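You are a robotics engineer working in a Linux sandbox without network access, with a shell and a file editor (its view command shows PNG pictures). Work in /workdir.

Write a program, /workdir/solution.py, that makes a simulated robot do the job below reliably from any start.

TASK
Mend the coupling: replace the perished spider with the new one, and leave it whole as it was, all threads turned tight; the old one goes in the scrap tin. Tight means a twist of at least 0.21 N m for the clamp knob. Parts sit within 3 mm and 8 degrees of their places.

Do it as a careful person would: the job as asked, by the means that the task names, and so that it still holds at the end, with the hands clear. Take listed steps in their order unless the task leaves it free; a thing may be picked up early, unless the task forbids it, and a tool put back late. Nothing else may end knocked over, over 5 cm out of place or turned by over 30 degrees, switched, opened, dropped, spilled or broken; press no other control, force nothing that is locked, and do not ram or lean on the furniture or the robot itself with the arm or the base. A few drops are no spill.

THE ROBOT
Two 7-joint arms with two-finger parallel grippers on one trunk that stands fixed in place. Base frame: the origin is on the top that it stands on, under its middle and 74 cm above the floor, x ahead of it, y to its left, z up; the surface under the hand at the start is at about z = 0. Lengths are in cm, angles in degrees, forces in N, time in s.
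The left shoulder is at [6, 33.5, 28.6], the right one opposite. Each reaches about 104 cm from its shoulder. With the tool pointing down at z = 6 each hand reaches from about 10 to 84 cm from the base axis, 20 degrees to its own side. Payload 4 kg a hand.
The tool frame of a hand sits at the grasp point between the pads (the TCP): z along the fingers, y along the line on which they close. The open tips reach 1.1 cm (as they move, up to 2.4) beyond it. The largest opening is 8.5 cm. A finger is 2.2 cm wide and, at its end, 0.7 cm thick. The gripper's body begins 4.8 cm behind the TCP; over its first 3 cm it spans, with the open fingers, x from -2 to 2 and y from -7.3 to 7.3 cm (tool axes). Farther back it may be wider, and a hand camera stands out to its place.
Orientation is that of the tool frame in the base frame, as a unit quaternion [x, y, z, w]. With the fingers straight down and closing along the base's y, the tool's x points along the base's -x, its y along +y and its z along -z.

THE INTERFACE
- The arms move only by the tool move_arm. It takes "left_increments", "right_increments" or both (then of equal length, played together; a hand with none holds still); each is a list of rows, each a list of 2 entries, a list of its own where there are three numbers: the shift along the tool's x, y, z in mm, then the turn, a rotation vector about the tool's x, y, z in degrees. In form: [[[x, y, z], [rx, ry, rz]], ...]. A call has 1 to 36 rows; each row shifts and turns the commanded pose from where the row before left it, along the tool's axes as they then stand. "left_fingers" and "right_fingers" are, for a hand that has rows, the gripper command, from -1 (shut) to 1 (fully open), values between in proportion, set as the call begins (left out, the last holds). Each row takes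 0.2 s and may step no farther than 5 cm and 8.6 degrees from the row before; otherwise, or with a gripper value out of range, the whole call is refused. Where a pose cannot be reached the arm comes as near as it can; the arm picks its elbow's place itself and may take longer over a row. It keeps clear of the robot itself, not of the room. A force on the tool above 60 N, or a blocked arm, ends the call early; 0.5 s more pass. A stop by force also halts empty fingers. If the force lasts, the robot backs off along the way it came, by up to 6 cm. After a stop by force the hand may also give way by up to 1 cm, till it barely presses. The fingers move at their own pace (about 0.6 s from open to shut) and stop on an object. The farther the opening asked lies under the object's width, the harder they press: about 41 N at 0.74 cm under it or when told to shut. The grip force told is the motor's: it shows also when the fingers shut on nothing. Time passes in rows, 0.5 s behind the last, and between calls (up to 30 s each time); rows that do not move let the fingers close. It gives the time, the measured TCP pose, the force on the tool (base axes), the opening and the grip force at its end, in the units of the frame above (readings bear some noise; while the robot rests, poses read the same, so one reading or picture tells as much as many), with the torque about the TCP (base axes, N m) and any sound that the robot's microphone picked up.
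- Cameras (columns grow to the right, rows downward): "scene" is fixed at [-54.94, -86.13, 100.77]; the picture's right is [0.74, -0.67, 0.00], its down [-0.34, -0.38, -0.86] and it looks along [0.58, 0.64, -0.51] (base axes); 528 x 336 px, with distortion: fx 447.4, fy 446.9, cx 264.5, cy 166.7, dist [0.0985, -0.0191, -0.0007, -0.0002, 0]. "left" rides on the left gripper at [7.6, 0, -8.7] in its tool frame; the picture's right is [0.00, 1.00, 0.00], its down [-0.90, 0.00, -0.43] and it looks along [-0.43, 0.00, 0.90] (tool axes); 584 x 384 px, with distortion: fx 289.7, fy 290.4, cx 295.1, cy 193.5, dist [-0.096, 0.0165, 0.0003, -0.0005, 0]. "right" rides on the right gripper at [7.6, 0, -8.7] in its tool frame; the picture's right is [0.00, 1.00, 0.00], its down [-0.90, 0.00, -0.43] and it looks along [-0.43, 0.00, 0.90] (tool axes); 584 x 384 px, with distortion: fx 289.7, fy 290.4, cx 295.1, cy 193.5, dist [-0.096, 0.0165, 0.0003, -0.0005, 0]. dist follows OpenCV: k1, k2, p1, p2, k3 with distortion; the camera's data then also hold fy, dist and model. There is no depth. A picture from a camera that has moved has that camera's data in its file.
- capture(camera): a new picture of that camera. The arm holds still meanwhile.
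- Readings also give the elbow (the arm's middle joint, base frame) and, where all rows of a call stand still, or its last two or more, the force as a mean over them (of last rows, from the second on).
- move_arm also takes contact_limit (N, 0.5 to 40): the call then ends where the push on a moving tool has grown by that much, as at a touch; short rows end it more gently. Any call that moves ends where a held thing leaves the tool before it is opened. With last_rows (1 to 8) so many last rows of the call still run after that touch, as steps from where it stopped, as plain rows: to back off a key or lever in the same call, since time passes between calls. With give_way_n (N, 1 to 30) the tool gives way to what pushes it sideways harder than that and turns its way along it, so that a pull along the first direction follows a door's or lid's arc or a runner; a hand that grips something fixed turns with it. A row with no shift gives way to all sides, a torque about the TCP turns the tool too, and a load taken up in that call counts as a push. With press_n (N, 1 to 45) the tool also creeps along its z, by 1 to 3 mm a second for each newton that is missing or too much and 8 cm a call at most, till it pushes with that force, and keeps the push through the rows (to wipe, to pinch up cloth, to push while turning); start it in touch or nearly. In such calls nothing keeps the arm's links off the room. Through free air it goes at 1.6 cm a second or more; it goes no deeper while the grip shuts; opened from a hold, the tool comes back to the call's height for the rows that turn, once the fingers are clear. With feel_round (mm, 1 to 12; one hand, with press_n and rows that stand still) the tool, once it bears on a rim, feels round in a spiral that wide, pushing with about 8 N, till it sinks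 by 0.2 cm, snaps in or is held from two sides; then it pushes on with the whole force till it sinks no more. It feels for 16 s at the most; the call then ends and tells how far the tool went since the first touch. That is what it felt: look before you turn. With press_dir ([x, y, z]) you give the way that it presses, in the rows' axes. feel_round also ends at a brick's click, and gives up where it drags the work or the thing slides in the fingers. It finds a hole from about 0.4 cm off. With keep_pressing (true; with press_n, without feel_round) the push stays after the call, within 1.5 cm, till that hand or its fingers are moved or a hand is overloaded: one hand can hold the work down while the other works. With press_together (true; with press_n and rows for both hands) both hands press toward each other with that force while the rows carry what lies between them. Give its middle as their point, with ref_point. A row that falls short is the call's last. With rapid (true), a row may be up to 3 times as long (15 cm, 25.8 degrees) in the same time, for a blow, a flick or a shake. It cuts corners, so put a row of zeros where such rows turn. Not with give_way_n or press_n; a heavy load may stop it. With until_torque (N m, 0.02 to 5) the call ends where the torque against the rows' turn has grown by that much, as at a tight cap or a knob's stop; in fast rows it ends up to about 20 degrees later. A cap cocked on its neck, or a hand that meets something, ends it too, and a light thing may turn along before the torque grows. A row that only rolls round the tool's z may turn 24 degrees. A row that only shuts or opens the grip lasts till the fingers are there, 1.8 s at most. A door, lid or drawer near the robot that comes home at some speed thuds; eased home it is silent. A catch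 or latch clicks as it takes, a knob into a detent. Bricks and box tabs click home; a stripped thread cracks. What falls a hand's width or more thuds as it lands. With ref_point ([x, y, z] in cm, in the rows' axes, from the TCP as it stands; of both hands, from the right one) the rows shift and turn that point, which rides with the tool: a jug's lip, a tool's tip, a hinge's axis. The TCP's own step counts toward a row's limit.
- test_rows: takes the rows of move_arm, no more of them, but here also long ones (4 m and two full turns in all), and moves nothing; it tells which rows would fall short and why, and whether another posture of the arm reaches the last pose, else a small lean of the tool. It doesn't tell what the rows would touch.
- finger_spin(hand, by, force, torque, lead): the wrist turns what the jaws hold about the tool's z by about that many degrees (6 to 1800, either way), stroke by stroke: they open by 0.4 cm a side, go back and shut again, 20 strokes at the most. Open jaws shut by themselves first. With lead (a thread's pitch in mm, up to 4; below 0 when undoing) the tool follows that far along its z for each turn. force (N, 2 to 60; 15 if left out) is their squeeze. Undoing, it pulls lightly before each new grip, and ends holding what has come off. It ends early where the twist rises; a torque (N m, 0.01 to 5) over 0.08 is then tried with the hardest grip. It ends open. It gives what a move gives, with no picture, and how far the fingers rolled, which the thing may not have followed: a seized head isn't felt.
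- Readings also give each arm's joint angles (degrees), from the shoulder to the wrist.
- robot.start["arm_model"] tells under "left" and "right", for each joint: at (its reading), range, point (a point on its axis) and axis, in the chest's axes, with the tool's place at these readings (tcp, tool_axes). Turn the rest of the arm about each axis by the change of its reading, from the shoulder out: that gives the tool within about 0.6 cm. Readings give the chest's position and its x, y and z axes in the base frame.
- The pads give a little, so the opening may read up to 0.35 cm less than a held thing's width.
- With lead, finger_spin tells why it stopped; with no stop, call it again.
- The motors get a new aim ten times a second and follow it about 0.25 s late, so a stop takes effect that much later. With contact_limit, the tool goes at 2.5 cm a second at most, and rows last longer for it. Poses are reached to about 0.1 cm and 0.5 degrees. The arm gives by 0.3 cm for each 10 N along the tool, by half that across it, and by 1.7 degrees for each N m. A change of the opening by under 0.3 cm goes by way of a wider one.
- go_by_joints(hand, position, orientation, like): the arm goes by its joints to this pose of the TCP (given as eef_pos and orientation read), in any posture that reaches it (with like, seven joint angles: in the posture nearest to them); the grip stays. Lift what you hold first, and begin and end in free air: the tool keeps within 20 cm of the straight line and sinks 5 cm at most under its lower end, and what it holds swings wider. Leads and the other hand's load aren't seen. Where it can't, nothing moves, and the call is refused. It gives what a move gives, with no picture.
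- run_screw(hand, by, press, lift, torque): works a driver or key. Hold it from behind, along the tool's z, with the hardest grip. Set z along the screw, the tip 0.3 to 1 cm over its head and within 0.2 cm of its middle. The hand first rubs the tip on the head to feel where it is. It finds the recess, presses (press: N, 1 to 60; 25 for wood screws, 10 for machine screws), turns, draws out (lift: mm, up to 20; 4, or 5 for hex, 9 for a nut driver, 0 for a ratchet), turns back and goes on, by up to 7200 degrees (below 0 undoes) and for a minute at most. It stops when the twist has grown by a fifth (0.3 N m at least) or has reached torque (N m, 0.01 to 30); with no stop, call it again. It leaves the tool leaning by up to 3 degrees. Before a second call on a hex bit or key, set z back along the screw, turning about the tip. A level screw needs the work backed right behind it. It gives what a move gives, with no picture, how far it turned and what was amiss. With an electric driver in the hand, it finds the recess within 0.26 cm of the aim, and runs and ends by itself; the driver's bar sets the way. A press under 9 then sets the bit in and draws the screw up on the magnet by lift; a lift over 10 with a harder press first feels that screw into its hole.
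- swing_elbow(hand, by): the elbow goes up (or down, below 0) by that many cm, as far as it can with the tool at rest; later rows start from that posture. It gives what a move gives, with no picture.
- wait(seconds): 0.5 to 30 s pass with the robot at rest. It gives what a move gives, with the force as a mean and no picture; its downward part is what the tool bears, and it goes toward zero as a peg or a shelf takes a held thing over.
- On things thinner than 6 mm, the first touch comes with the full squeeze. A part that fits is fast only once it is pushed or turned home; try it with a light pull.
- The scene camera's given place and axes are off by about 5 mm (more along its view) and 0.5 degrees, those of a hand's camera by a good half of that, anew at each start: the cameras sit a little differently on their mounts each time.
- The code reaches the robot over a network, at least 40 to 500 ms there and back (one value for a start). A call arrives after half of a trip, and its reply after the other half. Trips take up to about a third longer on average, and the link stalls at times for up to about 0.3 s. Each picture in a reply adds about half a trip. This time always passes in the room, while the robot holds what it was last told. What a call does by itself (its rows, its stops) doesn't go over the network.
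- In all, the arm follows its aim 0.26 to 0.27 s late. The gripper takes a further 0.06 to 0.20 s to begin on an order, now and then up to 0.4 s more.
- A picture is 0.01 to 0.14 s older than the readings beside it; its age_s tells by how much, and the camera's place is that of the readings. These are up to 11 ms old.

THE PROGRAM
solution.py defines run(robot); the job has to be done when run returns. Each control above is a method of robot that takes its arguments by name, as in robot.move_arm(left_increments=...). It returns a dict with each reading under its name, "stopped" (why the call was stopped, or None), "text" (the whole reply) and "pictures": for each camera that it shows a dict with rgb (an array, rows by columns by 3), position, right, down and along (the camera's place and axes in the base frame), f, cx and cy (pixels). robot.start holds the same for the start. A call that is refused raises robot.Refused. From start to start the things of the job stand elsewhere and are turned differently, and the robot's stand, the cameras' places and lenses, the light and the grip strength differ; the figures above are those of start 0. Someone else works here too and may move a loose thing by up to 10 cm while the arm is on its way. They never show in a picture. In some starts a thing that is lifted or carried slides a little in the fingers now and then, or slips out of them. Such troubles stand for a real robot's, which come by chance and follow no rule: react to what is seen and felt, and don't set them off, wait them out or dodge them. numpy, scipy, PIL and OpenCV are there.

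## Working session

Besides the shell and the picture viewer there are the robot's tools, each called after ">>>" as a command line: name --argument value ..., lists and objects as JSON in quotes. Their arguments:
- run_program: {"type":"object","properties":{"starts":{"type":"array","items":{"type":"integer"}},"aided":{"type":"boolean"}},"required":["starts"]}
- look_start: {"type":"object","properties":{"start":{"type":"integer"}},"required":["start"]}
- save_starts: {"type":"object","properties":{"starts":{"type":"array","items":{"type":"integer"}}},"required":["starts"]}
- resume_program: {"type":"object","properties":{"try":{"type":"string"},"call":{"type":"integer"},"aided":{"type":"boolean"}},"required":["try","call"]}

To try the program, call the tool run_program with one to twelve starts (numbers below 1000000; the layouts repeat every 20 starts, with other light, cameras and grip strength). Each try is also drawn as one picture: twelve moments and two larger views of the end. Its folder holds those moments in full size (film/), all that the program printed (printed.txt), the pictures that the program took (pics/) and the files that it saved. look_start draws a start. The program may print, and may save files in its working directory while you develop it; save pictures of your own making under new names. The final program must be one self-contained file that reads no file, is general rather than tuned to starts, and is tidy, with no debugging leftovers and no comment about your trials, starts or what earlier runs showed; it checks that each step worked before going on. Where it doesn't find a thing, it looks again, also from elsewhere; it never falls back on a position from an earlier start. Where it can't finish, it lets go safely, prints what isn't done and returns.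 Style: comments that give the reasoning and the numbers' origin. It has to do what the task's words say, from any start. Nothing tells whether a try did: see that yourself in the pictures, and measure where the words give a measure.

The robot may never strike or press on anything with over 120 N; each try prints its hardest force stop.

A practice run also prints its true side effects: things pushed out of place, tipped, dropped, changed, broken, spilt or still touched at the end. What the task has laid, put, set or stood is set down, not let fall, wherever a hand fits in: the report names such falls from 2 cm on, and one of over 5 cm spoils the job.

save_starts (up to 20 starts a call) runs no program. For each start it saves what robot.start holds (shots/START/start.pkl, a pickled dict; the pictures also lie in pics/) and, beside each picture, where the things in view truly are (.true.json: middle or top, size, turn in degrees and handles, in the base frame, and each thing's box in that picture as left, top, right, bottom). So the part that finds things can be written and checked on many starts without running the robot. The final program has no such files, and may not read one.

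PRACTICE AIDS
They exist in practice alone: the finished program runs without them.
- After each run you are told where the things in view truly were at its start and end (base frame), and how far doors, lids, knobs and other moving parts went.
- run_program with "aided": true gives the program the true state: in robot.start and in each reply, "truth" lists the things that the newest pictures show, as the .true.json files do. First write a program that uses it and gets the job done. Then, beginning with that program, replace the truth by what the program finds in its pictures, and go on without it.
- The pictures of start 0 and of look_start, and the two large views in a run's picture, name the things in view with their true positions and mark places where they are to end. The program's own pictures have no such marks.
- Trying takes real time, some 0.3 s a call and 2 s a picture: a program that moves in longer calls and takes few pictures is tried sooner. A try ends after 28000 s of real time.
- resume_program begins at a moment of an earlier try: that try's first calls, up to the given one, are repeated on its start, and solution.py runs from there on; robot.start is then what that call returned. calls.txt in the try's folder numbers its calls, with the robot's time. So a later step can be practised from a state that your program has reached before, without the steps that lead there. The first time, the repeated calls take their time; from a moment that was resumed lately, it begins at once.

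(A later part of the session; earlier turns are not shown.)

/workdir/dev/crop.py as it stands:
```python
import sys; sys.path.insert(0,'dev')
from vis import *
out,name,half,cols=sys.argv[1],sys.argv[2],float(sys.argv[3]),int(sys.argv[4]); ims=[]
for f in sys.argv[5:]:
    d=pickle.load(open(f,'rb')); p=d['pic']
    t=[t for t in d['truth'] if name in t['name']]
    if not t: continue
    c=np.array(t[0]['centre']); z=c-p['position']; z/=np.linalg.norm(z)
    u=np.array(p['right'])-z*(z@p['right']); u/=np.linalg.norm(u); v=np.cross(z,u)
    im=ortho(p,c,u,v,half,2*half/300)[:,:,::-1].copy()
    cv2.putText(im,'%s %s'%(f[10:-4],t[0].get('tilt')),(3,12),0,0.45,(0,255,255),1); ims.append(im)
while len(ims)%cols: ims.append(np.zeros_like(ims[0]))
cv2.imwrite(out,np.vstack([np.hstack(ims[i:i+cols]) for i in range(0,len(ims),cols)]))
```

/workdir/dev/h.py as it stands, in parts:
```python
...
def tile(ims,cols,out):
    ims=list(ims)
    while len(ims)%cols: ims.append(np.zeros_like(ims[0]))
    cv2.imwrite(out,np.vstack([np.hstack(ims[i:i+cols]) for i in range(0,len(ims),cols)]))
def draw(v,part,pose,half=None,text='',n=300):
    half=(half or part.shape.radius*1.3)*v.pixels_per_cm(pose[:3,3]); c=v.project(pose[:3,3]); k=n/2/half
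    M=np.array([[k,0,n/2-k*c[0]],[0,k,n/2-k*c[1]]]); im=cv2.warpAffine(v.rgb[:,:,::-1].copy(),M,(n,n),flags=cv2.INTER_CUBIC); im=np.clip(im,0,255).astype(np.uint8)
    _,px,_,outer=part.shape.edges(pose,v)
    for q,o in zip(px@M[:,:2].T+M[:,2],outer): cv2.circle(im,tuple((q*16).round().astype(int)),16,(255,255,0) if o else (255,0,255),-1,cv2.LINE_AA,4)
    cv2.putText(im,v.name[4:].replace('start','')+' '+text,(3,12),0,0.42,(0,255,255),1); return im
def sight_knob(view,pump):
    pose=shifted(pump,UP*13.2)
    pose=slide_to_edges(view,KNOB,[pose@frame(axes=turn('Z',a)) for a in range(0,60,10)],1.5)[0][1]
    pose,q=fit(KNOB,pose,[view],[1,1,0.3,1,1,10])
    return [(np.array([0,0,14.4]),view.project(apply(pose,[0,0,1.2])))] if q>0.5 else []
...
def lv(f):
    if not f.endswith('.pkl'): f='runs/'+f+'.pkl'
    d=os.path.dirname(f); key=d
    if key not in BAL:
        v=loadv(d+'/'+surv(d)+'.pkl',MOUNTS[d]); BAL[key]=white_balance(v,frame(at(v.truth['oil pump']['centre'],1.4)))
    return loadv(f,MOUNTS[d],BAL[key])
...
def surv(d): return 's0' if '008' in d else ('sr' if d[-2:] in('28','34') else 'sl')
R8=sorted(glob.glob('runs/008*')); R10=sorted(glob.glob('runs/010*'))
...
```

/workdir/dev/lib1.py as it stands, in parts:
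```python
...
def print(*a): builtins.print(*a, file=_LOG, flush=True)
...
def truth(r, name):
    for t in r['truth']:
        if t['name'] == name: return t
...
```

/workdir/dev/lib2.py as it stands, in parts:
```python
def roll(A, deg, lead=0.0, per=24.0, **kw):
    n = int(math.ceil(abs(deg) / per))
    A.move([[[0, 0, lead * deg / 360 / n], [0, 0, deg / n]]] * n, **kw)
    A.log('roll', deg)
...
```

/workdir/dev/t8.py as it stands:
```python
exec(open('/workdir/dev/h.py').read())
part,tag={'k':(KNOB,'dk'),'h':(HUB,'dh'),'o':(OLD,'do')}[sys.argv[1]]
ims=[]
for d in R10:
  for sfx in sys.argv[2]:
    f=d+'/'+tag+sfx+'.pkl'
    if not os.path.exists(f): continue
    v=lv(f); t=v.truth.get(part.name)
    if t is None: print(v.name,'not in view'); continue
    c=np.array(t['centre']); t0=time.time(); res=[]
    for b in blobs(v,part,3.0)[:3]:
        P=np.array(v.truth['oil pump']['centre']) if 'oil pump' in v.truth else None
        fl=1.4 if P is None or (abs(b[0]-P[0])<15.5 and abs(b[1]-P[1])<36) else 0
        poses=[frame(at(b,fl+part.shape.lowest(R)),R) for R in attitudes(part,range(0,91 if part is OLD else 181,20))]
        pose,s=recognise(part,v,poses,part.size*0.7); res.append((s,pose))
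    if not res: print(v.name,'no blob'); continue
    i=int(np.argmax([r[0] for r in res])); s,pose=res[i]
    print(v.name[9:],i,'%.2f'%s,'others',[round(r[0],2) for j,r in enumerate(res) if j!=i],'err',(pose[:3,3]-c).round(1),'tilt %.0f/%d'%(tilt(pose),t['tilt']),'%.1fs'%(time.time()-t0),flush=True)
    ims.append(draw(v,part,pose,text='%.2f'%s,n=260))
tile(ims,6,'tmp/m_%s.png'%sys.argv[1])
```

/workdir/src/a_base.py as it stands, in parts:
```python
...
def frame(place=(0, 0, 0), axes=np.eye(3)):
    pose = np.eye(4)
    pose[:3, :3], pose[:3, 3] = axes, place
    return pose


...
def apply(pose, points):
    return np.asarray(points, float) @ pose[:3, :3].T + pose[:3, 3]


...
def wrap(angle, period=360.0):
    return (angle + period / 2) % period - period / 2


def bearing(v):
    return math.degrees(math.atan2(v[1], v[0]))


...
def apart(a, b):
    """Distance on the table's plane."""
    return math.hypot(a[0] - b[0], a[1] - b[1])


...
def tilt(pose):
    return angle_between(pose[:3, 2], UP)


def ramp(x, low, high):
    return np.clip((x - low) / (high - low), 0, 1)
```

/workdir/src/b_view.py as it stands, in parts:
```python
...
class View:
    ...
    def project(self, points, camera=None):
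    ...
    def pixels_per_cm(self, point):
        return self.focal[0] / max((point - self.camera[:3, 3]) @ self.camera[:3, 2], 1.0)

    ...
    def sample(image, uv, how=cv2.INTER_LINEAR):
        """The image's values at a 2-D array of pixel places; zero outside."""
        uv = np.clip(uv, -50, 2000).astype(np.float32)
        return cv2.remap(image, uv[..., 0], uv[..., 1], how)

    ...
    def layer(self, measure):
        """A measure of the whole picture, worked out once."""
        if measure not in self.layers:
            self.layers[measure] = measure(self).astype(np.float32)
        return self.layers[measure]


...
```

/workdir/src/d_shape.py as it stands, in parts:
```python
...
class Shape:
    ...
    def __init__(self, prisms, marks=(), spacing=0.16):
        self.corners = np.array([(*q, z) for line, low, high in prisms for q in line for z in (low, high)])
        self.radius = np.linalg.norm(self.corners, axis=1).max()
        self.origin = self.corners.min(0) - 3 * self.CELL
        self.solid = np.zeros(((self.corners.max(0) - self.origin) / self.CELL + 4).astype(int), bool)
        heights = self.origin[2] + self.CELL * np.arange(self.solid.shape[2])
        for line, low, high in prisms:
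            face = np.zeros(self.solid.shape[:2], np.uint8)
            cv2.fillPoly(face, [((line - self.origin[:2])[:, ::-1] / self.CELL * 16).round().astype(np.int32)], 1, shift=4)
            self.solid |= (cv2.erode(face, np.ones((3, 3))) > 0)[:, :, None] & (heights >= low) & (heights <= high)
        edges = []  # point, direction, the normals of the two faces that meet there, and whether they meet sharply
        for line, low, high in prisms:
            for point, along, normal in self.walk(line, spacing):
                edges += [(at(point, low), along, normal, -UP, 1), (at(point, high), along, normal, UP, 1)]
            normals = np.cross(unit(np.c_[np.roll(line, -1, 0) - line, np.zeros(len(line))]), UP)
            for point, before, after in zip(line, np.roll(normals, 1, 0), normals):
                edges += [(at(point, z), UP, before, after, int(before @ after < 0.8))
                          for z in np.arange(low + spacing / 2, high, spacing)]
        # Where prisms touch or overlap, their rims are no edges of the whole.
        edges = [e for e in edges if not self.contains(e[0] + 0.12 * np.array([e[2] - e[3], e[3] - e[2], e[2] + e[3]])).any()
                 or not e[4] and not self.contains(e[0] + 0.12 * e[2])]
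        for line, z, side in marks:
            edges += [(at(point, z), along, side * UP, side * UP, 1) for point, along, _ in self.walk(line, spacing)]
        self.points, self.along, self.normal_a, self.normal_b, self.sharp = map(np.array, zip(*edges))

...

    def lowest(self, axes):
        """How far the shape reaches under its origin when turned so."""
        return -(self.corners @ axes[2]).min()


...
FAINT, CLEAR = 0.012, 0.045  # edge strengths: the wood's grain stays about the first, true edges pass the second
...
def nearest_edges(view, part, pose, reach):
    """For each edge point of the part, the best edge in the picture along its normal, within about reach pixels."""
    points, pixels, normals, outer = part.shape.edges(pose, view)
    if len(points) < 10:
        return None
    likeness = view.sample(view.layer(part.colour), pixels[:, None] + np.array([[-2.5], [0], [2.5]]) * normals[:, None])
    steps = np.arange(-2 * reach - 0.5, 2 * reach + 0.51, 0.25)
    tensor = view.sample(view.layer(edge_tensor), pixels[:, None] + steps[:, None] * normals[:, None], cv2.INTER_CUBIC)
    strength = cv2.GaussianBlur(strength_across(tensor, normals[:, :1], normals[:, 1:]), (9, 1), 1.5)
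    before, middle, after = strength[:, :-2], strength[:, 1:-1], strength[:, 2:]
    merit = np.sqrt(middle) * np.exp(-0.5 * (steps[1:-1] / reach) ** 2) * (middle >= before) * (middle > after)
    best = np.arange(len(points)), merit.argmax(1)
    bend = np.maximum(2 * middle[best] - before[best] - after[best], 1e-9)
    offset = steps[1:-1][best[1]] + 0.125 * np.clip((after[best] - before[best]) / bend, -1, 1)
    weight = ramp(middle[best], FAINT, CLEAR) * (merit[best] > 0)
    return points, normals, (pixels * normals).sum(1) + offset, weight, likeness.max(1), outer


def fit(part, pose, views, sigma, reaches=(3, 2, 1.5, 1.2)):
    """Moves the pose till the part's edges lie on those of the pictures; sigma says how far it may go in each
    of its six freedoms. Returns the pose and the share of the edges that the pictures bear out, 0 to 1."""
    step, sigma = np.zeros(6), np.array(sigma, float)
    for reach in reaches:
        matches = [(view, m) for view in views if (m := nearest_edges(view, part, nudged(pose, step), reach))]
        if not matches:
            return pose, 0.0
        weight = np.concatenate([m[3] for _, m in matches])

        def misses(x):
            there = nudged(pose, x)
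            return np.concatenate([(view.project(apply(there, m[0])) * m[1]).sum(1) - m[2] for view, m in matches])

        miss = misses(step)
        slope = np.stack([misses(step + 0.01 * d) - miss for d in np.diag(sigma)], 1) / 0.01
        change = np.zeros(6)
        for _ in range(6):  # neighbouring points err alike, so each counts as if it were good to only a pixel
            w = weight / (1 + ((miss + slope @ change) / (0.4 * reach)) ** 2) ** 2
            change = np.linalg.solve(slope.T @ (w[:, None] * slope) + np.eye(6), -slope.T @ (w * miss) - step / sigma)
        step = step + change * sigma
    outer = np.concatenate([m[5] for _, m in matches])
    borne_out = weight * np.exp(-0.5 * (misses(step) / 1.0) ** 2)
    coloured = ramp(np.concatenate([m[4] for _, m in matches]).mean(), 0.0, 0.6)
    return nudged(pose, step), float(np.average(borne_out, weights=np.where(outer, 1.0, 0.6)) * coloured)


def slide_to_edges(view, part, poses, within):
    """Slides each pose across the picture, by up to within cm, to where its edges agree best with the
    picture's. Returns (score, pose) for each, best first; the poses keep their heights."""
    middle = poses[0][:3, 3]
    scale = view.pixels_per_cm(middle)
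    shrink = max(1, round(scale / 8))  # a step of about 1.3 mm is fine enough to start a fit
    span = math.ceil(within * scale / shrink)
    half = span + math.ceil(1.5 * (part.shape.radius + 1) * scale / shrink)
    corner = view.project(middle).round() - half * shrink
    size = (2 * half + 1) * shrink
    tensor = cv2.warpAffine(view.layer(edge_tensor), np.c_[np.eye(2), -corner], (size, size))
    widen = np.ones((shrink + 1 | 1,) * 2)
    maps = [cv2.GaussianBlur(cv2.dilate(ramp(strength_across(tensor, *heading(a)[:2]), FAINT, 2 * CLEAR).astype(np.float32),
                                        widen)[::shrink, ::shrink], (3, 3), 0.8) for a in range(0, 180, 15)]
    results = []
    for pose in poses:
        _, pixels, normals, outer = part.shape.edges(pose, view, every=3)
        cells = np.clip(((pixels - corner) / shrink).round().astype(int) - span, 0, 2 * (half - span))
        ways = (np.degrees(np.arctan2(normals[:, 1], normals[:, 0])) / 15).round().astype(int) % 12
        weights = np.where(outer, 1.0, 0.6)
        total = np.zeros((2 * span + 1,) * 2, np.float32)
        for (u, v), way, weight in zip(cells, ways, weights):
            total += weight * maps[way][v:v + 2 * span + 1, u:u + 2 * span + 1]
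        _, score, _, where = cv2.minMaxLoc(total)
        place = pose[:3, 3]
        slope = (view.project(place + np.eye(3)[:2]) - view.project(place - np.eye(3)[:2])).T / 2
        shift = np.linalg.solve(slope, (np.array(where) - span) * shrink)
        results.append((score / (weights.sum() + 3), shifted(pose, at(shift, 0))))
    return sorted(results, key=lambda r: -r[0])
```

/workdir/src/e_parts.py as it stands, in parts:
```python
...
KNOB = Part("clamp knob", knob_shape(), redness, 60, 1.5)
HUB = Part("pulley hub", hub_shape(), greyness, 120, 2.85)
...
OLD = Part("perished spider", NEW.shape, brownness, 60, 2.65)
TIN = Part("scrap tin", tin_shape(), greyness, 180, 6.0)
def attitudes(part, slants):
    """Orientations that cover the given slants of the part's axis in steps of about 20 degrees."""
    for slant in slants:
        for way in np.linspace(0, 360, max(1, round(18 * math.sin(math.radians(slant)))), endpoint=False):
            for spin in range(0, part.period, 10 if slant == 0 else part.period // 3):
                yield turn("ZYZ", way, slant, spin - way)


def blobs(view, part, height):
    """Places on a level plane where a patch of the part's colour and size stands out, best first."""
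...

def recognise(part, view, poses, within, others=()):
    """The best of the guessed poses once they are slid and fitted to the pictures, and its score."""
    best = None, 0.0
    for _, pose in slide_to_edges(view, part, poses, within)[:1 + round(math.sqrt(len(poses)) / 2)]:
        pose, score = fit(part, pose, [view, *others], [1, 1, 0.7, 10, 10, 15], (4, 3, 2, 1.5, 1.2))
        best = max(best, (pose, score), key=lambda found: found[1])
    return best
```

View /workdir/tmp/m_h.png

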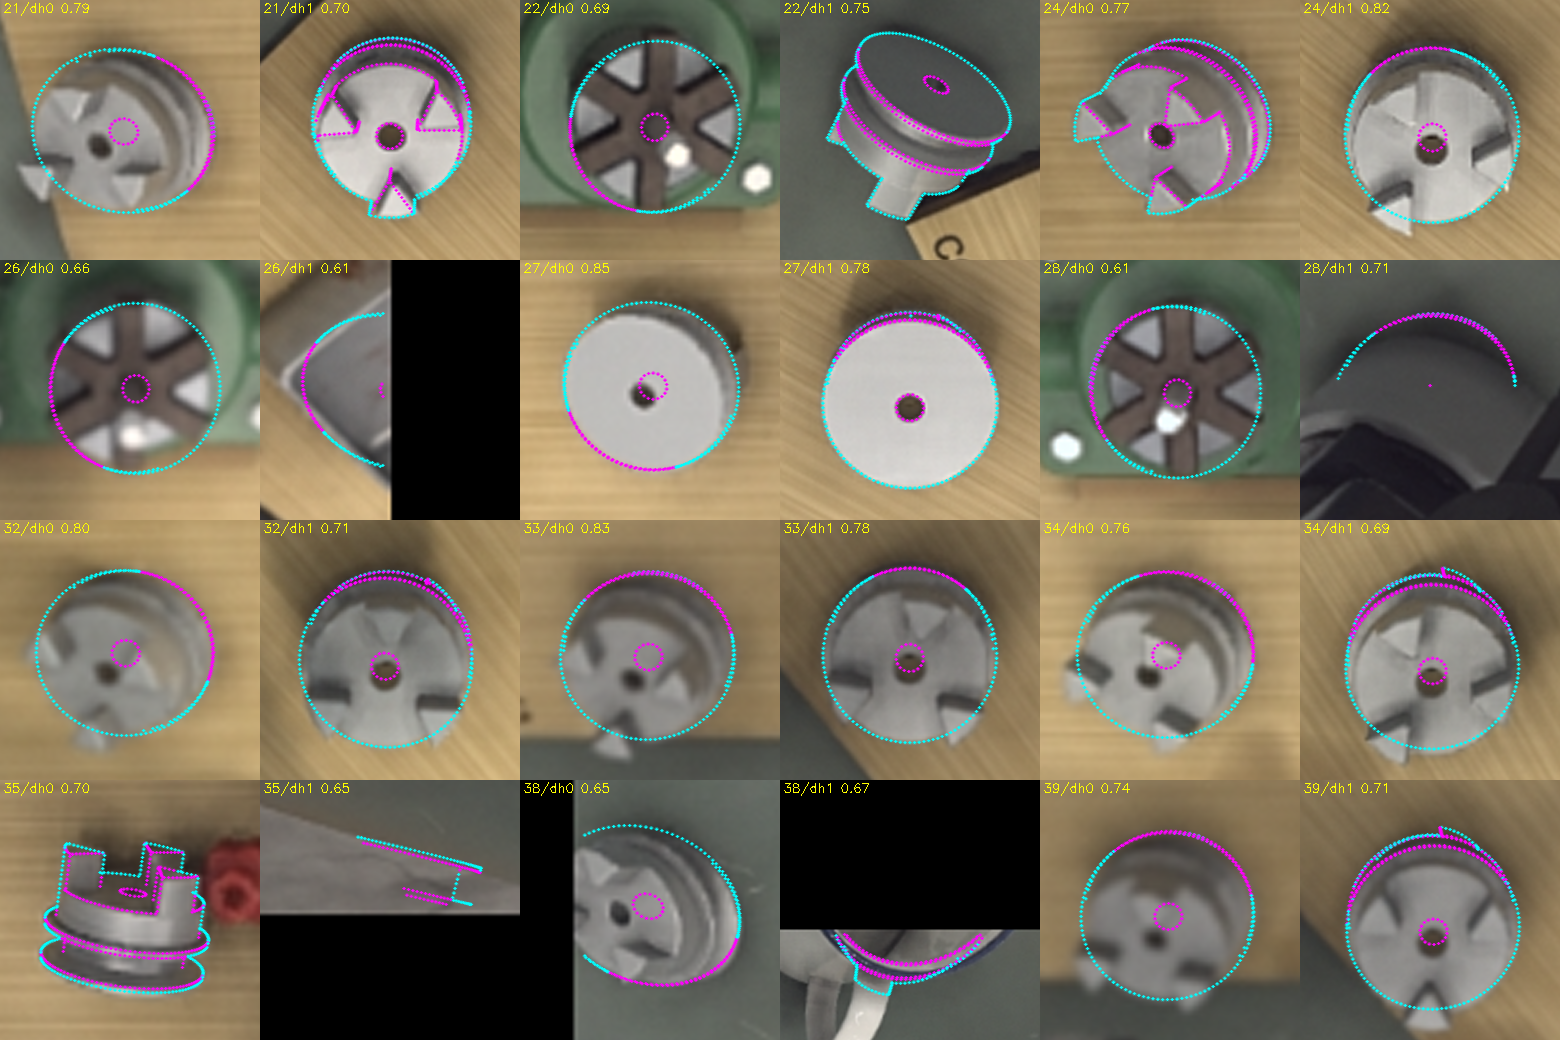

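```bash
cd /workdir; python3 dev/crop.py tmp/m.png hub 4 5 runs/010_start{22,26,28,35}/dh{1,2,3}.pkl runs/010_start{24,32,33}/dh{2,3}.pkl 2>&1 | tail -1; ls runs/010_start{22,26,28,35}/dh*
```

```text
FileNotFoundError: [Errno 2] No such file or directory: 'runs/010_start35/dh3.pkl'
runs/010_start22/dh0.pkl
runs/010_start22/dh1.pkl
runs/010_start22/dh2.pkl
runs/010_start22/dh3.pkl
runs/010_start22/dhh.pkl
runs/010_start22/dhi.pkl
runs/010_start26/dh0.pkl
runs/010_start26/dh1.pkl
runs/010_start26/dh2.pkl
runs/010_start26/dh3.pkl
runs/010_start26/dhh.pkl
runs/010_start26/dhi.pkl
runs/010_start28/dh0.pkl
runs/010_start28/dh1.pkl
runs/010_start28/dh2.pkl
runs/010_start28/dh3.pkl
runs/010_start28/dhh.pkl
runs/010_start28/dhi.pkl
runs/010_start35/dh0.pkl
runs/010_start35/dh1.pkl
runs/010_start35/dh2.pkl
runs/010_start35/dhh.pkl
runs/010_start35/dhi.pkl
```

```bash
cd /workdir; python3 - <<'E'
s=open('/workdir/src/d_shape.py').read()
s=s.replace('''    likeness = view.sample(view.layer(part.colour), pixels[:, None] + np.array([[-2.5], [0], [2.5]]) * normals[:, None])
''','')
s=s.replace("weight, likeness.max(1), outer","weight, outer").replace("m[5]","m[4]")
s=s.replace('''    coloured = ramp(np.concatenate([m[4] for _, m in matches]).mean(), 0.0, 0.6)
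''','').replace(" * coloured)",")")
s=s.replace('''        self.corners = np.array([(*q, z) for line, low, high in prisms for q in line for z in (low, high)])
''','''        self.rims = [np.array([[(*q, z) for q in line] for z in (low, high)]) for line, low, high in prisms]
        self.corners = np.concatenate([rims.reshape(-1, 3) for rims in self.rims])
''')
s=s.replace('''    def lowest(self, axes):''','''    def silhouette(self, pose, view, corner, size):
        """The shape as a mask in a square cut from the picture."""
        mask = np.zeros((size, size), np.uint8)
        for rims in self.rims:
            low, high = ((view.project(apply(pose, rims)) - corner) * 16).round().astype(np.int32)
            for face in [low, high, *np.stack([low, high, np.roll(high, 1, 0), np.roll(low, 1, 0)], 1)]:
                cv2.fillPoly(mask, [face], 1, shift=4)
        return mask

    def lowest(self, axes):''')
s=s.replace('''def slide_to_edges(''','''def cut_out(image, corner, size):
    return cv2.warpAffine(image, np.c_[np.eye(2), -corner], (size, size))


def accounts_for(part, pose, view):
    """How well the pose accounts for its patch of the picture, 0 to 1: the silhouette has to cover the part's
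    colour and no more, and the edges seen inside it have to be the part's own."""
    scale = view.pixels_per_cm(pose[:3, 3])
    size = 2 * math.ceil(1.6 * part.shape.radius * scale)
    corner = view.project(pose[:3, 3]).round() - size // 2
    body = part.shape.silhouette(pose, view, corner, size)
    outside = cv2.distanceTransform(1 - body, cv2.DIST_L2, 3)
    shown = cut_out(view.open_sight, corner, size)
    colour = cut_out(view.layer(part.colour), corner, size) * shown * (outside < 0.3 * part.size * scale)
    overlap = (colour * body).sum() / (np.maximum(colour, body * (0.3 + 0.7 * shown)).sum() + 1)
    tensor = cut_out(view.layer(edge_tensor), corner, size)
    edges = ramp(np.sqrt(tensor[..., 0] + tensor[..., 2]), 2 * FAINT, 2 * CLEAR) * shown * (outside < 2)
    own = np.zeros_like(body)
    for pixel, normal in zip(*part.shape.edges(pose, view)[1:3]):
        along = normal[::-1] * (1, -1) * part.shape.spacing * scale / 2
        cv2.line(own, *[((pixel - corner + d) * 16).round().astype(int) for d in (-along, along)], 1, 3, shift=4)
    return float(overlap * (edges * own).sum() / (edges.sum() + 1))


def slide_to_edges(''')
s=s.replace("        self.radius = np.linalg.norm(self.corners, axis=1).max()","        self.radius, self.spacing = np.linalg.norm(self.corners, axis=1).max(), spacing")
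s=s.replace("cv2.warpAffine(view.layer(edge_tensor), np.c_[np.eye(2), -corner], (size, size))","cut_out(view.layer(edge_tensor), corner, size)")
s=s.replace("results.append((score / (weights.sum() + 3), ","results.append(((score - 0.25 * weights.sum()) / math.sqrt(weights.sum() + 3), ")
open('/workdir/src/d_shape.py','w').write(s)
s=open('/workdir/src/e_parts.py').read()
s=s[:s.index('def recognise')]+'''def recognise(part, views, poses, within):
    """The best of the guessed poses once they are slid and fitted to the pictures, and its score."""
    best = None, 0.0
    for _, guess in slide_to_edges(views[0], part, poses, within)[:1 + round(math.sqrt(len(poses)) / 2)]:
        pose, borne_out = fit(part, guess, views, [1, 1, 0.5, 10, 10, 15], (4, 3, 2, 1.5, 1.2))
        sunk = (guess[2, 3] - part.shape.lowest(guess[:3, :3])) - (pose[2, 3] - part.shape.lowest(pose[:3, :3]))
        score = math.sqrt(borne_out * np.mean([accounts_for(part, pose, view) for view in views])) * ramp(sunk, 3, 0.5)
        best = max(best, (pose, score), key=lambda found: found[1])
    return best
'''
open('/workdir/src/e_parts.py','w').write(s)
E
sed -i 's/recognise(part,v,poses/recognise(part,[v],poses/; s/res.append((s,pose))/res.append((s,pose)) if pose is not None else 0/' dev/t8.py
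export OMP_NUM_THREADS=1 OPENBLAS_NUM_THREADS=1; python3 dev/t8.py h 01 > tmp/h.txt & (python3 dev/t8.py k 01 > tmp/k.txt; python3 dev/t8.py o 01 > tmp/o.txt); wait; cat tmp/h.txt tmp/k.txt tmp/o.txt | sed 's/np.float64//g'
```

```text
21/dh0 0 0.78 others [(0.55), (0.47)] err [0.3 0.  0.3] tilt 179/180 8.2s
21/dh1 0 0.73 others [(0.55), (0.39)] err [-0.   0.1  0. ] tilt 177/180 13.3s
22/dh0 2 0.62 others [(0.54), (0.62)] err [ 0.1 -0.   0.3] tilt 78/74 11.7s
22/dh1 0 0.54 others [(0.48), (0.51)] err [0.  0.1 0.4] tilt 75/74 8.1s
24/dh0 0 0.79 others [(0.55), (0.45)] err [-0.   0.2 -0.1] tilt 179/180 13.1s
24/dh1 0 0.76 others [(0.42), (0.41)] err [-0.  -0.1 -0.1] tilt 177/180 12.4s
26/dh0 0 0.68 others [(0.55), (0.45)] err [ 0.1  0.2 -0.2] tilt 73/74 8.1s
26/dh1 2 0.53 others [(0.5), (0.48)] err [  9.9 -37.9   0.8] tilt 114/74 6.3s
27/dh0 0 0.88 others [(0.55), (0.55)] err [-0.   0.  -0.2] tilt 1/0 9.1s
27/dh1 0 0.86 others [(0.51), (0.48)] err [-0.2 -0.2 -0.5] tilt 3/0 11.0s
28/dh0 1 0.68 others [(0.57), (0.49)] err [ 0.1 -0.   0.1] tilt 75/74 6.2s
28/dh1 0 0.58 others [(0.47), (0.49)] err [ 0.2  0.3 -0.2] tilt 64/74 7.7s
32/dh0 0 0.76 others [(0.53), (0.44)] err [-0.   0.   0.1] tilt 179/180 6.8s
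32/dh1 0 0.72 others [(0.42), (0.46)] err [-0.1  0.1  0.1] tilt 176/180 5.6s
33/dh0 1 0.77 others [(0.52), (0.47)] err [0.2 0.  0.4] tilt 178/180 5.1s
33/dh1 0 0.66 others [(0.51), (0.49)] err [0.1 0.2 0.1] tilt 172/180 5.5s
34/dh0 0 0.78 others [(0.54), (0.47)] err [0.1 0.1 0. ] tilt 179/180 5.9s
34/dh1 0 0.66 others [(0.49), (0.42)] err [-0.   0.  -0.1] tilt 178/180 4.9s
35/dh0 0 0.69 others [(0.57), (0.48)] err [ 0.1  0.1 -0.2] tilt 82/82 5.1s
35/dh1 0 0.61 others [(0.51), (0.46)] err [ 0.1 -0.   0.1] tilt 83/82 4.6s
38/dh0 0 0.77 others [(0.56), (0.5)] err [ 0.1  0.3 -0.1] tilt 179/180 5.0s
38/dh1 0 0.60 others [(0.42), (0.4)] err [0.4 0.5 1.9] tilt 176/180 4.8s
39/dh0 1 0.76 others [(0.47), (0.44)] err [0.1 0.  0.2] tilt 180/180 4.9s
39/dh1 0 0.71 others [(0.49), (0.49)] err [ 0.1 -0.   0.2] tilt 178/180 4.9s
21/dk0 0 0.84 others [] err [0.2 0.1 0. ] tilt 48/55 1.9s
21/dk1 0 0.81 others [] err [ 0.  -0.  -0.2] tilt 58/55 1.5s
22/dk0 0 0.73 others [] err [-0.  -0.3 -0. ] tilt 86/90 1.1s
24/dk0 0 0.70 others [] err [ 0.1 -0.   0.4] tilt 129/90 1.1s
24/dk1 0 0.76 others [] err [ 0.1 -0.   0.4] tilt 91/90 1.4s
26/dk0 0 0.80 others [] err [ 0.3 -0.  -0.2] tilt 11/180 1.6s
26/dk1 0 0.84 others [(0.28)] err [0.1 0.1 0.2] tilt 179/180 3.3s
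27/dk0 0 0.79 others [] err [-0.   0.   0.2] tilt 57/55 2.0s
28/dk0 0 0.69 others [] err [-0.   0.1 -0. ] tilt 19/90 4.7s
28/dk1 0 0.69 others [(0.17), (0.2)] err [-0.   0.  -0.2] tilt 89/90 6.6s
32/dk0 0 0.65 others [(0.32), (0.33)] err [0.2 0.3 0.1] tilt 159/90 6.1s
32/dk1 0 0.69 others [] err [ 0.  0. -0.] tilt 90/90 1.6s
33/dk0 0 0.64 others [] err [0.3 0.  0. ] tilt 59/90 1.5s
33/dk1 0 0.60 others [] err [0.  0.1 0.2] tilt 113/90 1.5s
34/dk0 0 0.85 others [] err [ 0.1  0.3 -0.3] tilt 178/180 1.4s
34/dk1 0 0.77 others [(0.44), (0.27)] err [0.1 0.1 0.3] tilt 175/180 4.6s
35/dk0 0 0.74 others [] err [0.1 0.1 0.2] tilt 60/55 1.7s
35/dk1 0 0.79 others [] err [-0.2  0.  -0.3] tilt 57/55 2.8s
38/dk0 0 0.85 others [] err [ 0.1  0.1 -0.1] tilt 1/0 2.1s
38/dk1 0 0.77 others [] err [-0.  -0.1 -0.2] tilt 1/0 2.6s
39/dk0 0 0.76 others [] err [-0.1  0.2 -0. ] tilt 64/55 2.6s
39/dk1 0 0.78 others [] err [-0.2 -0.1 -0.4] tilt 58/55 1.7s
21/do0 0 0.76 others [(0.28)] err [-0.1 -0.1 -0.1] tilt 1/0 3.2s
21/do1 0 0.80 others [(0.43), (0.35)] err [ 0.1 -0.  -0. ] tilt 2/0 5.5s
22/do0 0 0.71 others [(0.44), (0.23)] err [ 0.  -0.   0.2] tilt 4/0 3.6s
22/do1 2 0.72 others [(0.43), (0.45)] err [ 0.  -0.1  0.1] tilt 1/0 3.2s
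24/do0 0 0.76 others [(0.38), (0.19)] err [-0.  -0.   0.1] tilt 2/180 2.6s
24/do1 0 0.76 others [(0.39), (0.5)] err [-0.   0.   0.1] tilt 2/180 2.2s
26/do0 0 0.65 others [(0.34), (0.31)] err [-0.1  0.1  0.2] tilt 5/0 2.5s
26/do1 0 0.51 others [(0.43), (0.51)] err [-33.2  14.6   0.1] tilt 34/0 3.1s
27/do0 0 0.74 others [(0.4), (0.22)] err [-0.1 -0.1 -0.1] tilt 8/9 3.2s
27/do1 0 0.69 others [(0.46), (0.34)] err [ 0.1 -0.1  0.2] tilt 8/9 4.4s
28/do0 0 0.72 others [(0.3), (0.45)] err [0.2 0.1 0.3] tilt 7/0 4.6s
28/do1 1 0.71 others [(0.37), (0.43)] err [ 0.1 -0.   0.2] tilt 1/0 4.4s
32/do0 0 0.67 others [] err [-0.1 -0.2 -0.5] tilt 13/167 1.4s
32/do1 0 0.69 others [(0.38), (0.44)] err [-0.1  0.  -0.1] tilt 15/167 2.5s
33/do0 0 0.73 others [(0.24)] err [ 0.1 -0.1  0.3] tilt 2/0 1.8s
33/do1 0 0.72 others [(0.42), (0.46)] err [0.1 0.  0.4] tilt 3/0 2.9s
34/do0 0 0.71 others [(0.33)] err [ 0.  -0.  -0.3] tilt 10/12 2.1s
34/do1 0 0.67 others [(0.3), (0.3)] err [0.1 0.  0.2] tilt 14/12 3.1s
35/do0 0 0.74 others [(0.35), (0.54)] err [-0.   0.  -0.2] tilt 12/15 3.2s
35/do1 0 0.75 others [(0.44), (0.46)] err [0.1 0.  0.1] tilt 14/15 2.3s
38/do0 0 0.72 others [] err [0.  0.  0.1] tilt 2/0 0.9s
38/do1 0 0.77 others [(0.43), (0.4)] err [0.  0.  0.1] tilt 2/0 2.4s
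39/do0 0 0.66 others [(0.26)] err [-0.2 -0.1 -0.3] tilt 12/167 1.7s
39/do1 0 0.77 others [(0.42), (0.36)] err [-0.1  0.1 -0.3] tilt 13/167 2.0s
```

```bash
cd /workdir; cat > dev/t9.py <<'E'
exec(open('/workdir/dev/h.py').read())
ims=[]; keep=[]
for n in (22,26,28,35):
    vs=[lv('010_start%d/dh%d'%(n,i)) for i in (0,1,2,3) if os.path.exists('runs/010_start%d/dh%d.pkl'%(n,i))]
    c=np.array(vs[0].truth[HUB.name]['centre'])
    poses=[frame(c,R) for R in attitudes(HUB,[78])]
    pose,s=recognise(HUB,vs,poses,1)
    print(n,s,pose[:3,3]-c,tilt(pose),[round(accounts_for(HUB,pose,v),2) for v in vs],[round(fit(HUB,pose,[v],[.01]*6)[1],2) for v in vs],[b.round() for b in blobs(vs[1],HUB,3)[:5]],c)
    for v in vs[1:]: ims.append(draw(v,HUB,pose,n=380))
    keep.append(([v.name for v in vs],pose))
pickle.dump(keep,open('tmp/side.pkl','wb'))
v=lv('010_start26/do1'); c=np.array(v.truth[OLD.name]['centre']); print(c,[b.round() for b in blobs(v,OLD,2)[:6]]); ims.append(draw(v,OLD,frame(c),half=6,n=380))
tile(ims,4,'tmp/m.png')
E
python3 dev/t9.py
```

```text
22 0.6137004533146649 [0.005 0.027 0.131] 74.74843241240757 [0.64, 0.63, 0.49, 0.67] [0.63, 0.73, 0.44, 0.7] [array([21., 64.,  3.]), array([43., 20.,  3.]), array([ 3., 35.,  3.]), array([45., 14.,  3.]), array([-29.,  52.,   3.])] [21.  63.8  2.6]
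26 0.6788975678048876 [ 0.101 -0.053  0.017] 72.86024994485835 [0.68, 0.73, 0.78, 0.7] [0.54, 0.68, 0.76, 0.59] [array([26., 49.,  3.]), array([29., 24.,  3.]), array([35., 12.,  3.]), array([26., -1.,  3.]), array([-4., 31.,  3.])] [26.2 49.2  4. ]
28 0.7541203810108178 [ 0.028 -0.029  0.067] 74.03809171866163 [0.7, 0.79, 0.72, 0.83] [0.65, 0.8, 0.78, 0.81] [array([32.,  0.,  3.]), array([ 10., -27.,   3.]), array([7., 3., 3.]), array([55., -9.,  3.]), array([ 52., -21.,   3.])] [32.1  0.1  4. ]
35 0.6823718684230778 [ 0.064 -0.023 -0.005] 81.3134100602267 [0.7, 0.67, 0.71] [0.62, 0.69, 0.72] [array([25., 43.,  3.]), array([16., -6.,  3.]), array([-9., 38.,  3.]), array([29., 25.,  3.]), array([-17.,  69.,   3.])] [26.  43.4  4.1]
[33.6 18.8  2.1] [array([-1., 33.,  2.]), array([ 3., 40.,  2.]), array([-6., -5.,  2.]), array([34., 19.,  2.]), array([-2., -2.,  2.]), array([27., 64.,  2.])]
```

View /workdir/tmp/m.png

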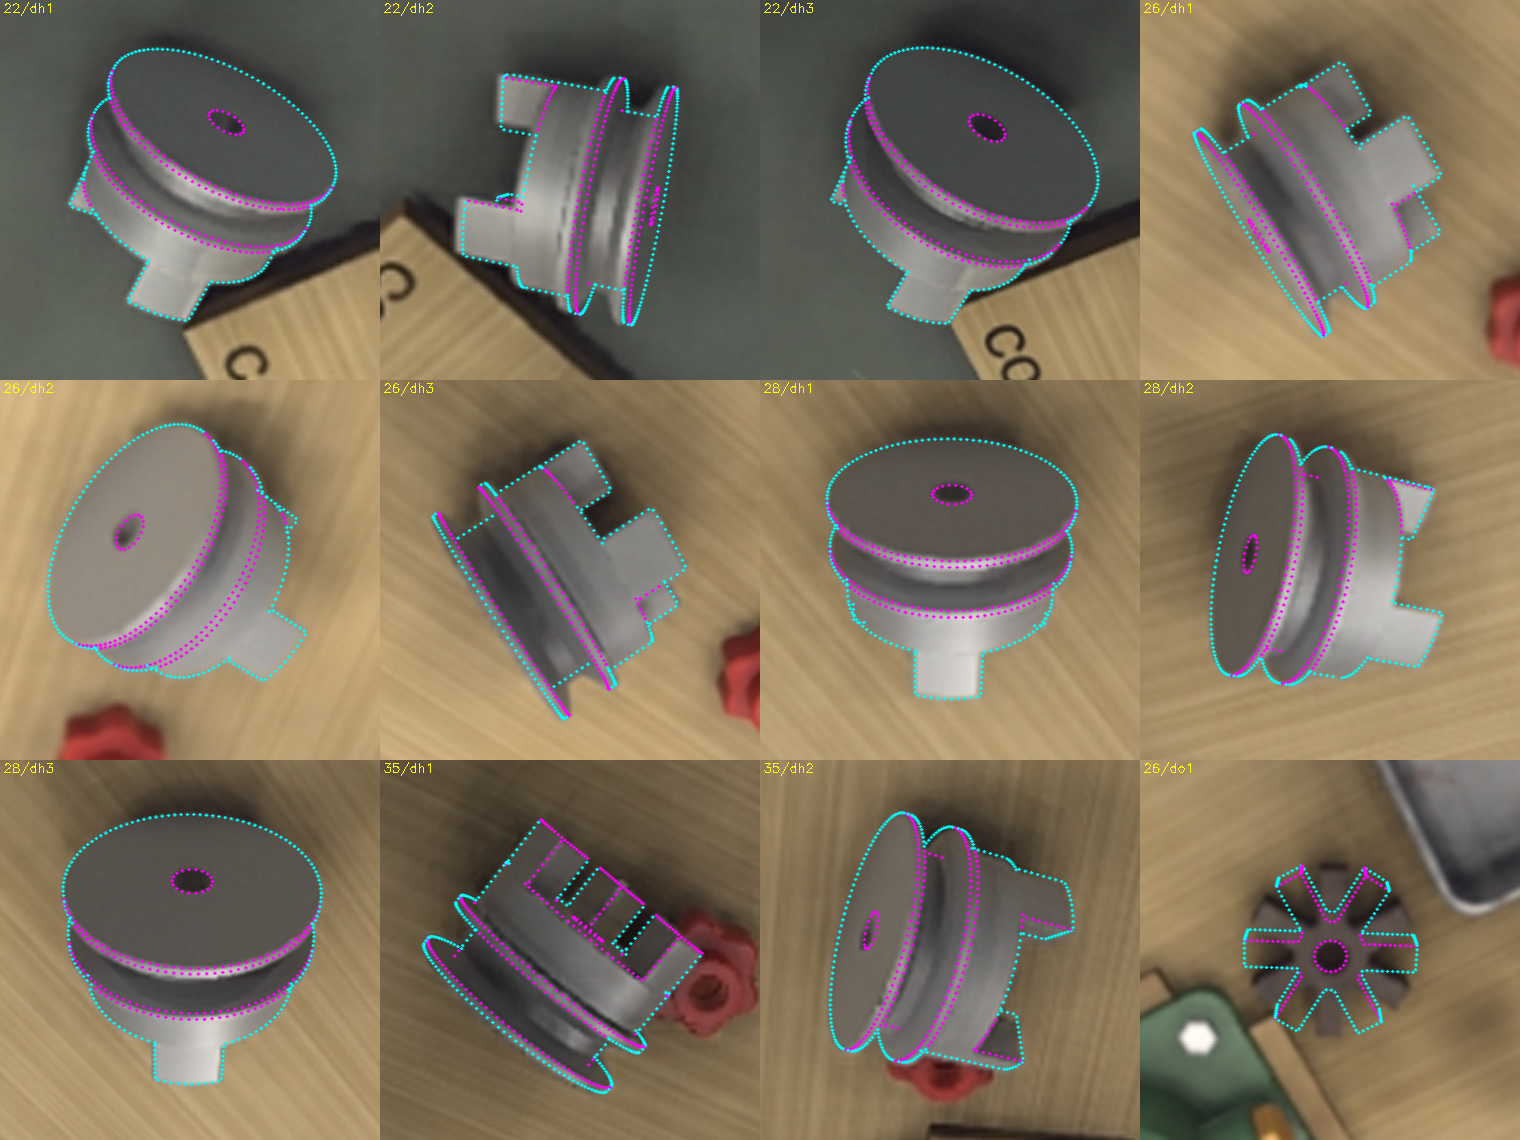

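```bash
cd /workdir; python3 - <<'E'
s=open('/workdir/src/e_parts.py').read()
s=s.replace('''    for _, guess in slide_to_edges(views[0], part, poses, within)[:1 + round(math.sqrt(len(poses)) / 2)]:
''','''    shortlist = 1 + round(math.sqrt(len(poses)) / 2)
    for guess in [pose for view in views for pose in slide_to_edges(view, part, poses, within)[:shortlist]]:
''')
open('/workdir/src/e_parts.py','w').write(s)
s=open('/workdir/src/d_shape.py').read()
s=s.replace("    return sorted(results, key=lambda r: -r[0])","    return [pose for _, pose in sorted(results, key=lambda r: -r[0])]")
s=s.replace("Returns (score, pose) for each, best first; the poses keep their heights.","Returns them best first; they keep their heights.")
open('/workdir/src/d_shape.py','w').write(s)
s=open('/workdir/dev/h.py').read()
s=s.replace("1.5)[0][1]","1.5)[0]")
open('/workdir/dev/h.py','w').write(s)
E
cat > dev/t10.py <<'E'
exec(open('/workdir/dev/h.py').read())
part,tag={'k':(KNOB,'dk'),'h':(HUB,'dh'),'o':(OLD,'do')}[sys.argv[1]]
for d in R10:
    if not os.path.exists(d+'/'+tag+'2.pkl'): continue
    vs=[lv(d+'/'+tag+s+'.pkl') for s in '12']; t=vs[0].truth.get(part.name)
    c=np.array(t['centre']); t0=time.time()
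    b=min(blobs(vs[0],part,3.0),key=lambda b:apart(b,c)); fl=0 if t['foot_top_z'][0]<0.7 else 1.4
    poses=[frame(at(b,fl+part.shape.lowest(R)),R) for R in attitudes(part,range(0,91 if part is OLD else 181,20))]
    pose,s=recognise(part,vs,poses,part.size*0.7); t1=time.time()-t0
    up,s2=recognise(part,vs[:1],poses[:part.period//10],part.size*0.7)
    print(d[9:],'%.2f'%s,'err',(pose[:3,3]-c).round(1),'tilt %.0f/%d'%(tilt(pose),t['tilt']),'%.1fs'%t1,'as upright %.2f'%s2, up is not None and '%.0f %.1f'%(tilt(up),up[2,3]-fl-part.shape.lowest(up[:3,:3])),flush=True)
E
cat > dev/t11.py <<'E'
exec(open('/workdir/dev/h.py').read())
for d in R8+R10:
    out=[]
    for tag in [surv(d)]+(['t0','t2'] if '008' in d else ['end']):
        v=lv(d+'/'+tag+'.pkl'); t=v.truth[TIN.name]; c=np.array(t['centre']); t0=time.time(); res=[]
        for b in blobs(v,TIN,3.5)[:3]:
            res.append(recognise(TIN,[v],[frame(at(b,2.8),R) for R in attitudes(TIN,[0])],3))
        i=int(np.argmax([r[1] for r in res])); pose,s=res[i]
        out.append('%s %d %.2f/%.2f %s %.0f t%.0f'%(tag,i,s,max([0]+[r[1] for j,r in enumerate(res) if j!=i]),(pose[:3,3]-c).round(1),wrap(bearing(pose[:3,0])-t['yaw']-90,180),tilt(pose)))
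    print(d[5:],' | '.join(out),flush=True)
E
export OMP_NUM_THREADS=1 OPENBLAS_NUM_THREADS=1; (python3 dev/t10.py h > tmp/h.txt; python3 dev/t11.py > tmp/t.txt) & (python3 dev/t10.py k > tmp/k.txt; python3 dev/t10.py o > tmp/o.txt); wait; cat tmp/h.txt tmp/k.txt tmp/o.txt tmp/t.txt
```

```text
start21 0.77 err [-0. -0.  0.] tilt 179/180 4.6s as upright 0.41 6 -0.6
start22 0.63 err [-0.  -0.1 -0.1] tilt 73/74 4.7s as upright 0.36 6 -0.1
start24 0.77 err [0.1 0.1 0. ] tilt 179/180 4.9s as upright 0.46 8 -0.5
start26 0.49 err [ 0.3 -0.4 -0.7] tilt 62/74 4.7s as upright 0.32 1 0.1
start27 0.87 err [0.1 0.  0. ] tilt 2/0 4.6s as upright 0.86 1 -0.2
start28 0.78 err [ 0. -0.  0.] tilt 74/74 4.9s as upright 0.41 7 -0.1
start32 0.74 err [-0.1  0.1  0. ] tilt 178/180 5.1s as upright 0.33 9 -1.3
start33 0.67 err [0.1 0.1 0.1] tilt 178/180 4.7s as upright 0.32 4 -1.6
start34 0.67 err [-0.   0.1  0. ] tilt 177/180 5.0s as upright 0.40 2 -0.2
start35 0.58 err [ 0.1 -0.2 -0.5] tilt 81/82 5.0s as upright 0.26 6 -0.9
start38 0.70 err [-0.  -0.   0.1] tilt 179/180 5.2s as upright 0.41 10 -0.7
start39 0.75 err [ 0.  -0.1 -0. ] tilt 179/180 4.8s as upright 0.23 5 -1.9
start21 0.77 err [ 0. -0.  0.] tilt 57/55 2.3s as upright 0.59 10 0.0
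start24 0.73 err [ 0.1 -0.1 -0. ] tilt 89/90 2.2s as upright 0.51 10 -0.2
start26 0.84 err [ 0.  0. -0.] tilt 180/180 2.3s as upright 0.74 10 -0.3
start28 0.71 err [0. 0. 0.] tilt 89/90 2.3s as upright 0.49 13 -0.1
start32 0.71 err [0.  0.  0.1] tilt 89/90 2.3s as upright 0.49 9 -0.1
start33 0.70 err [0.1 0.1 0. ] tilt 90/90 2.3s as upright 0.42 6 -0.1
start34 0.81 err [ 0.  -0.   0.1] tilt 179/180 2.4s as upright 0.69 3 -0.3
start35 0.79 err [-0.   0.1  0.1] tilt 56/55 2.3s as upright 0.55 3 0.6
start38 0.80 err [ 0.  -0.   0.1] tilt 0/0 2.3s as upright 0.77 1 -0.2
start39 0.74 err [-0. -0. -0.] tilt 56/55 2.3s as upright 0.62 8 0.5
start21 0.71 err [ 0.  0. -0.] tilt 2/0 2.2s as upright 0.80 2 0.3
start22 0.72 err [ 0.  -0.1  0.1] tilt 1/0 2.1s as upright 0.72 1 0.1
start24 0.76 err [-0.   0.   0.1] tilt 2/180 2.2s as upright 0.76 2 0.1
start26 0.71 err [-0. -0.  0.] tilt 2/0 2.1s as upright 0.72 2 0.2
start27 0.71 err [ 0.  -0.   0.1] tilt 8/9 2.0s as upright 0.69 8 0.3
start28 0.70 err [ 0.1 -0.   0.1] tilt 2/0 2.0s as upright 0.71 1 0.2
start32 0.68 err [-0.  0.  0.] tilt 15/167 2.0s as upright 0.69 15 -0.1
start33 0.73 err [0.1 0.  0.2] tilt 1/0 2.1s as upright 0.72 3 0.3
start34 0.64 err [ 0. -0. -0.] tilt 11/12 2.2s as upright 0.67 12 -0.1
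start35 0.72 err [0. 0. 0.] tilt 14/15 2.1s as upright 0.75 14 0.1
start38 0.77 err [-0.   0.   0.1] tilt 2/0 2.1s as upright 0.77 2 0.0
start39 0.75 err [-0.  0. -0.] tilt 13/167 2.1s as upright 0.77 13 -0.3
008_start0 s0 0 0.59/0.42 [ 0.1 -0.1 -0.1] 0 t1 | t0 0 0.52/0.26 [ 0.   0.1 -0.2] 0 t4 | t2 0 0.54/0.18 [ 0. -0.  0.] 0 t1
008_start10 s0 0 0.58/0.41 [-0.1 -0.2 -0.1] -0 t1 | t0 0 0.45/0.21 [ 0.   0.1 -0.2] 1 t5 | t2 0 0.55/0.22 [ 0. -0.  0.] -0 t1
008_start11 s0 0 0.62/0.43 [-0.1 -0.2 -0.2] -0 t1 | t0 0 0.57/0.36 [-0.  -0.1 -0. ] -0 t1 | t2 0 0.51/0.24 [-0.   0.1 -0.1] -0 t2
008_start12 s0 0 0.58/0.29 [ 0.1 -0.2 -0.4] -0 t2 | t0 0 0.57/0.20 [-0.1 -0.  -0.1] 0 t3 | t2 0 0.51/0.18 [-0.   0.1 -0.1] 0 t2
008_start16 s0 0 0.59/0.41 [ 0.3 -0.1 -0.2] 1 t1 | t0 0 0.50/0.22 [-0.1  0.2 -0.3] 1 t3 | t2 0 0.56/0.17 [ 0.  -0.   0.1] 1 t1
008_start19 s0 0 0.63/0.32 [ 0.  -0.2 -0.2] -0 t1 | t0 0 0.51/0.34 [-0.2 -0.1 -0.1] -0 t5 | t2 0 0.48/0.17 [ 0.1  0.1 -0. ] 0 t3Traceback (most recent call last):
  File "/workdir/dev/t11.py", line 5, in <module>
    v=lv(d+'/'+tag+'.pkl'); t=v.truth[TIN.name]; c=np.array(t['centre']); t0=time.time(); res=[]
                              ~~~~~~~^^^^^^^^^^
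KeyError: 'scrap tin'
```

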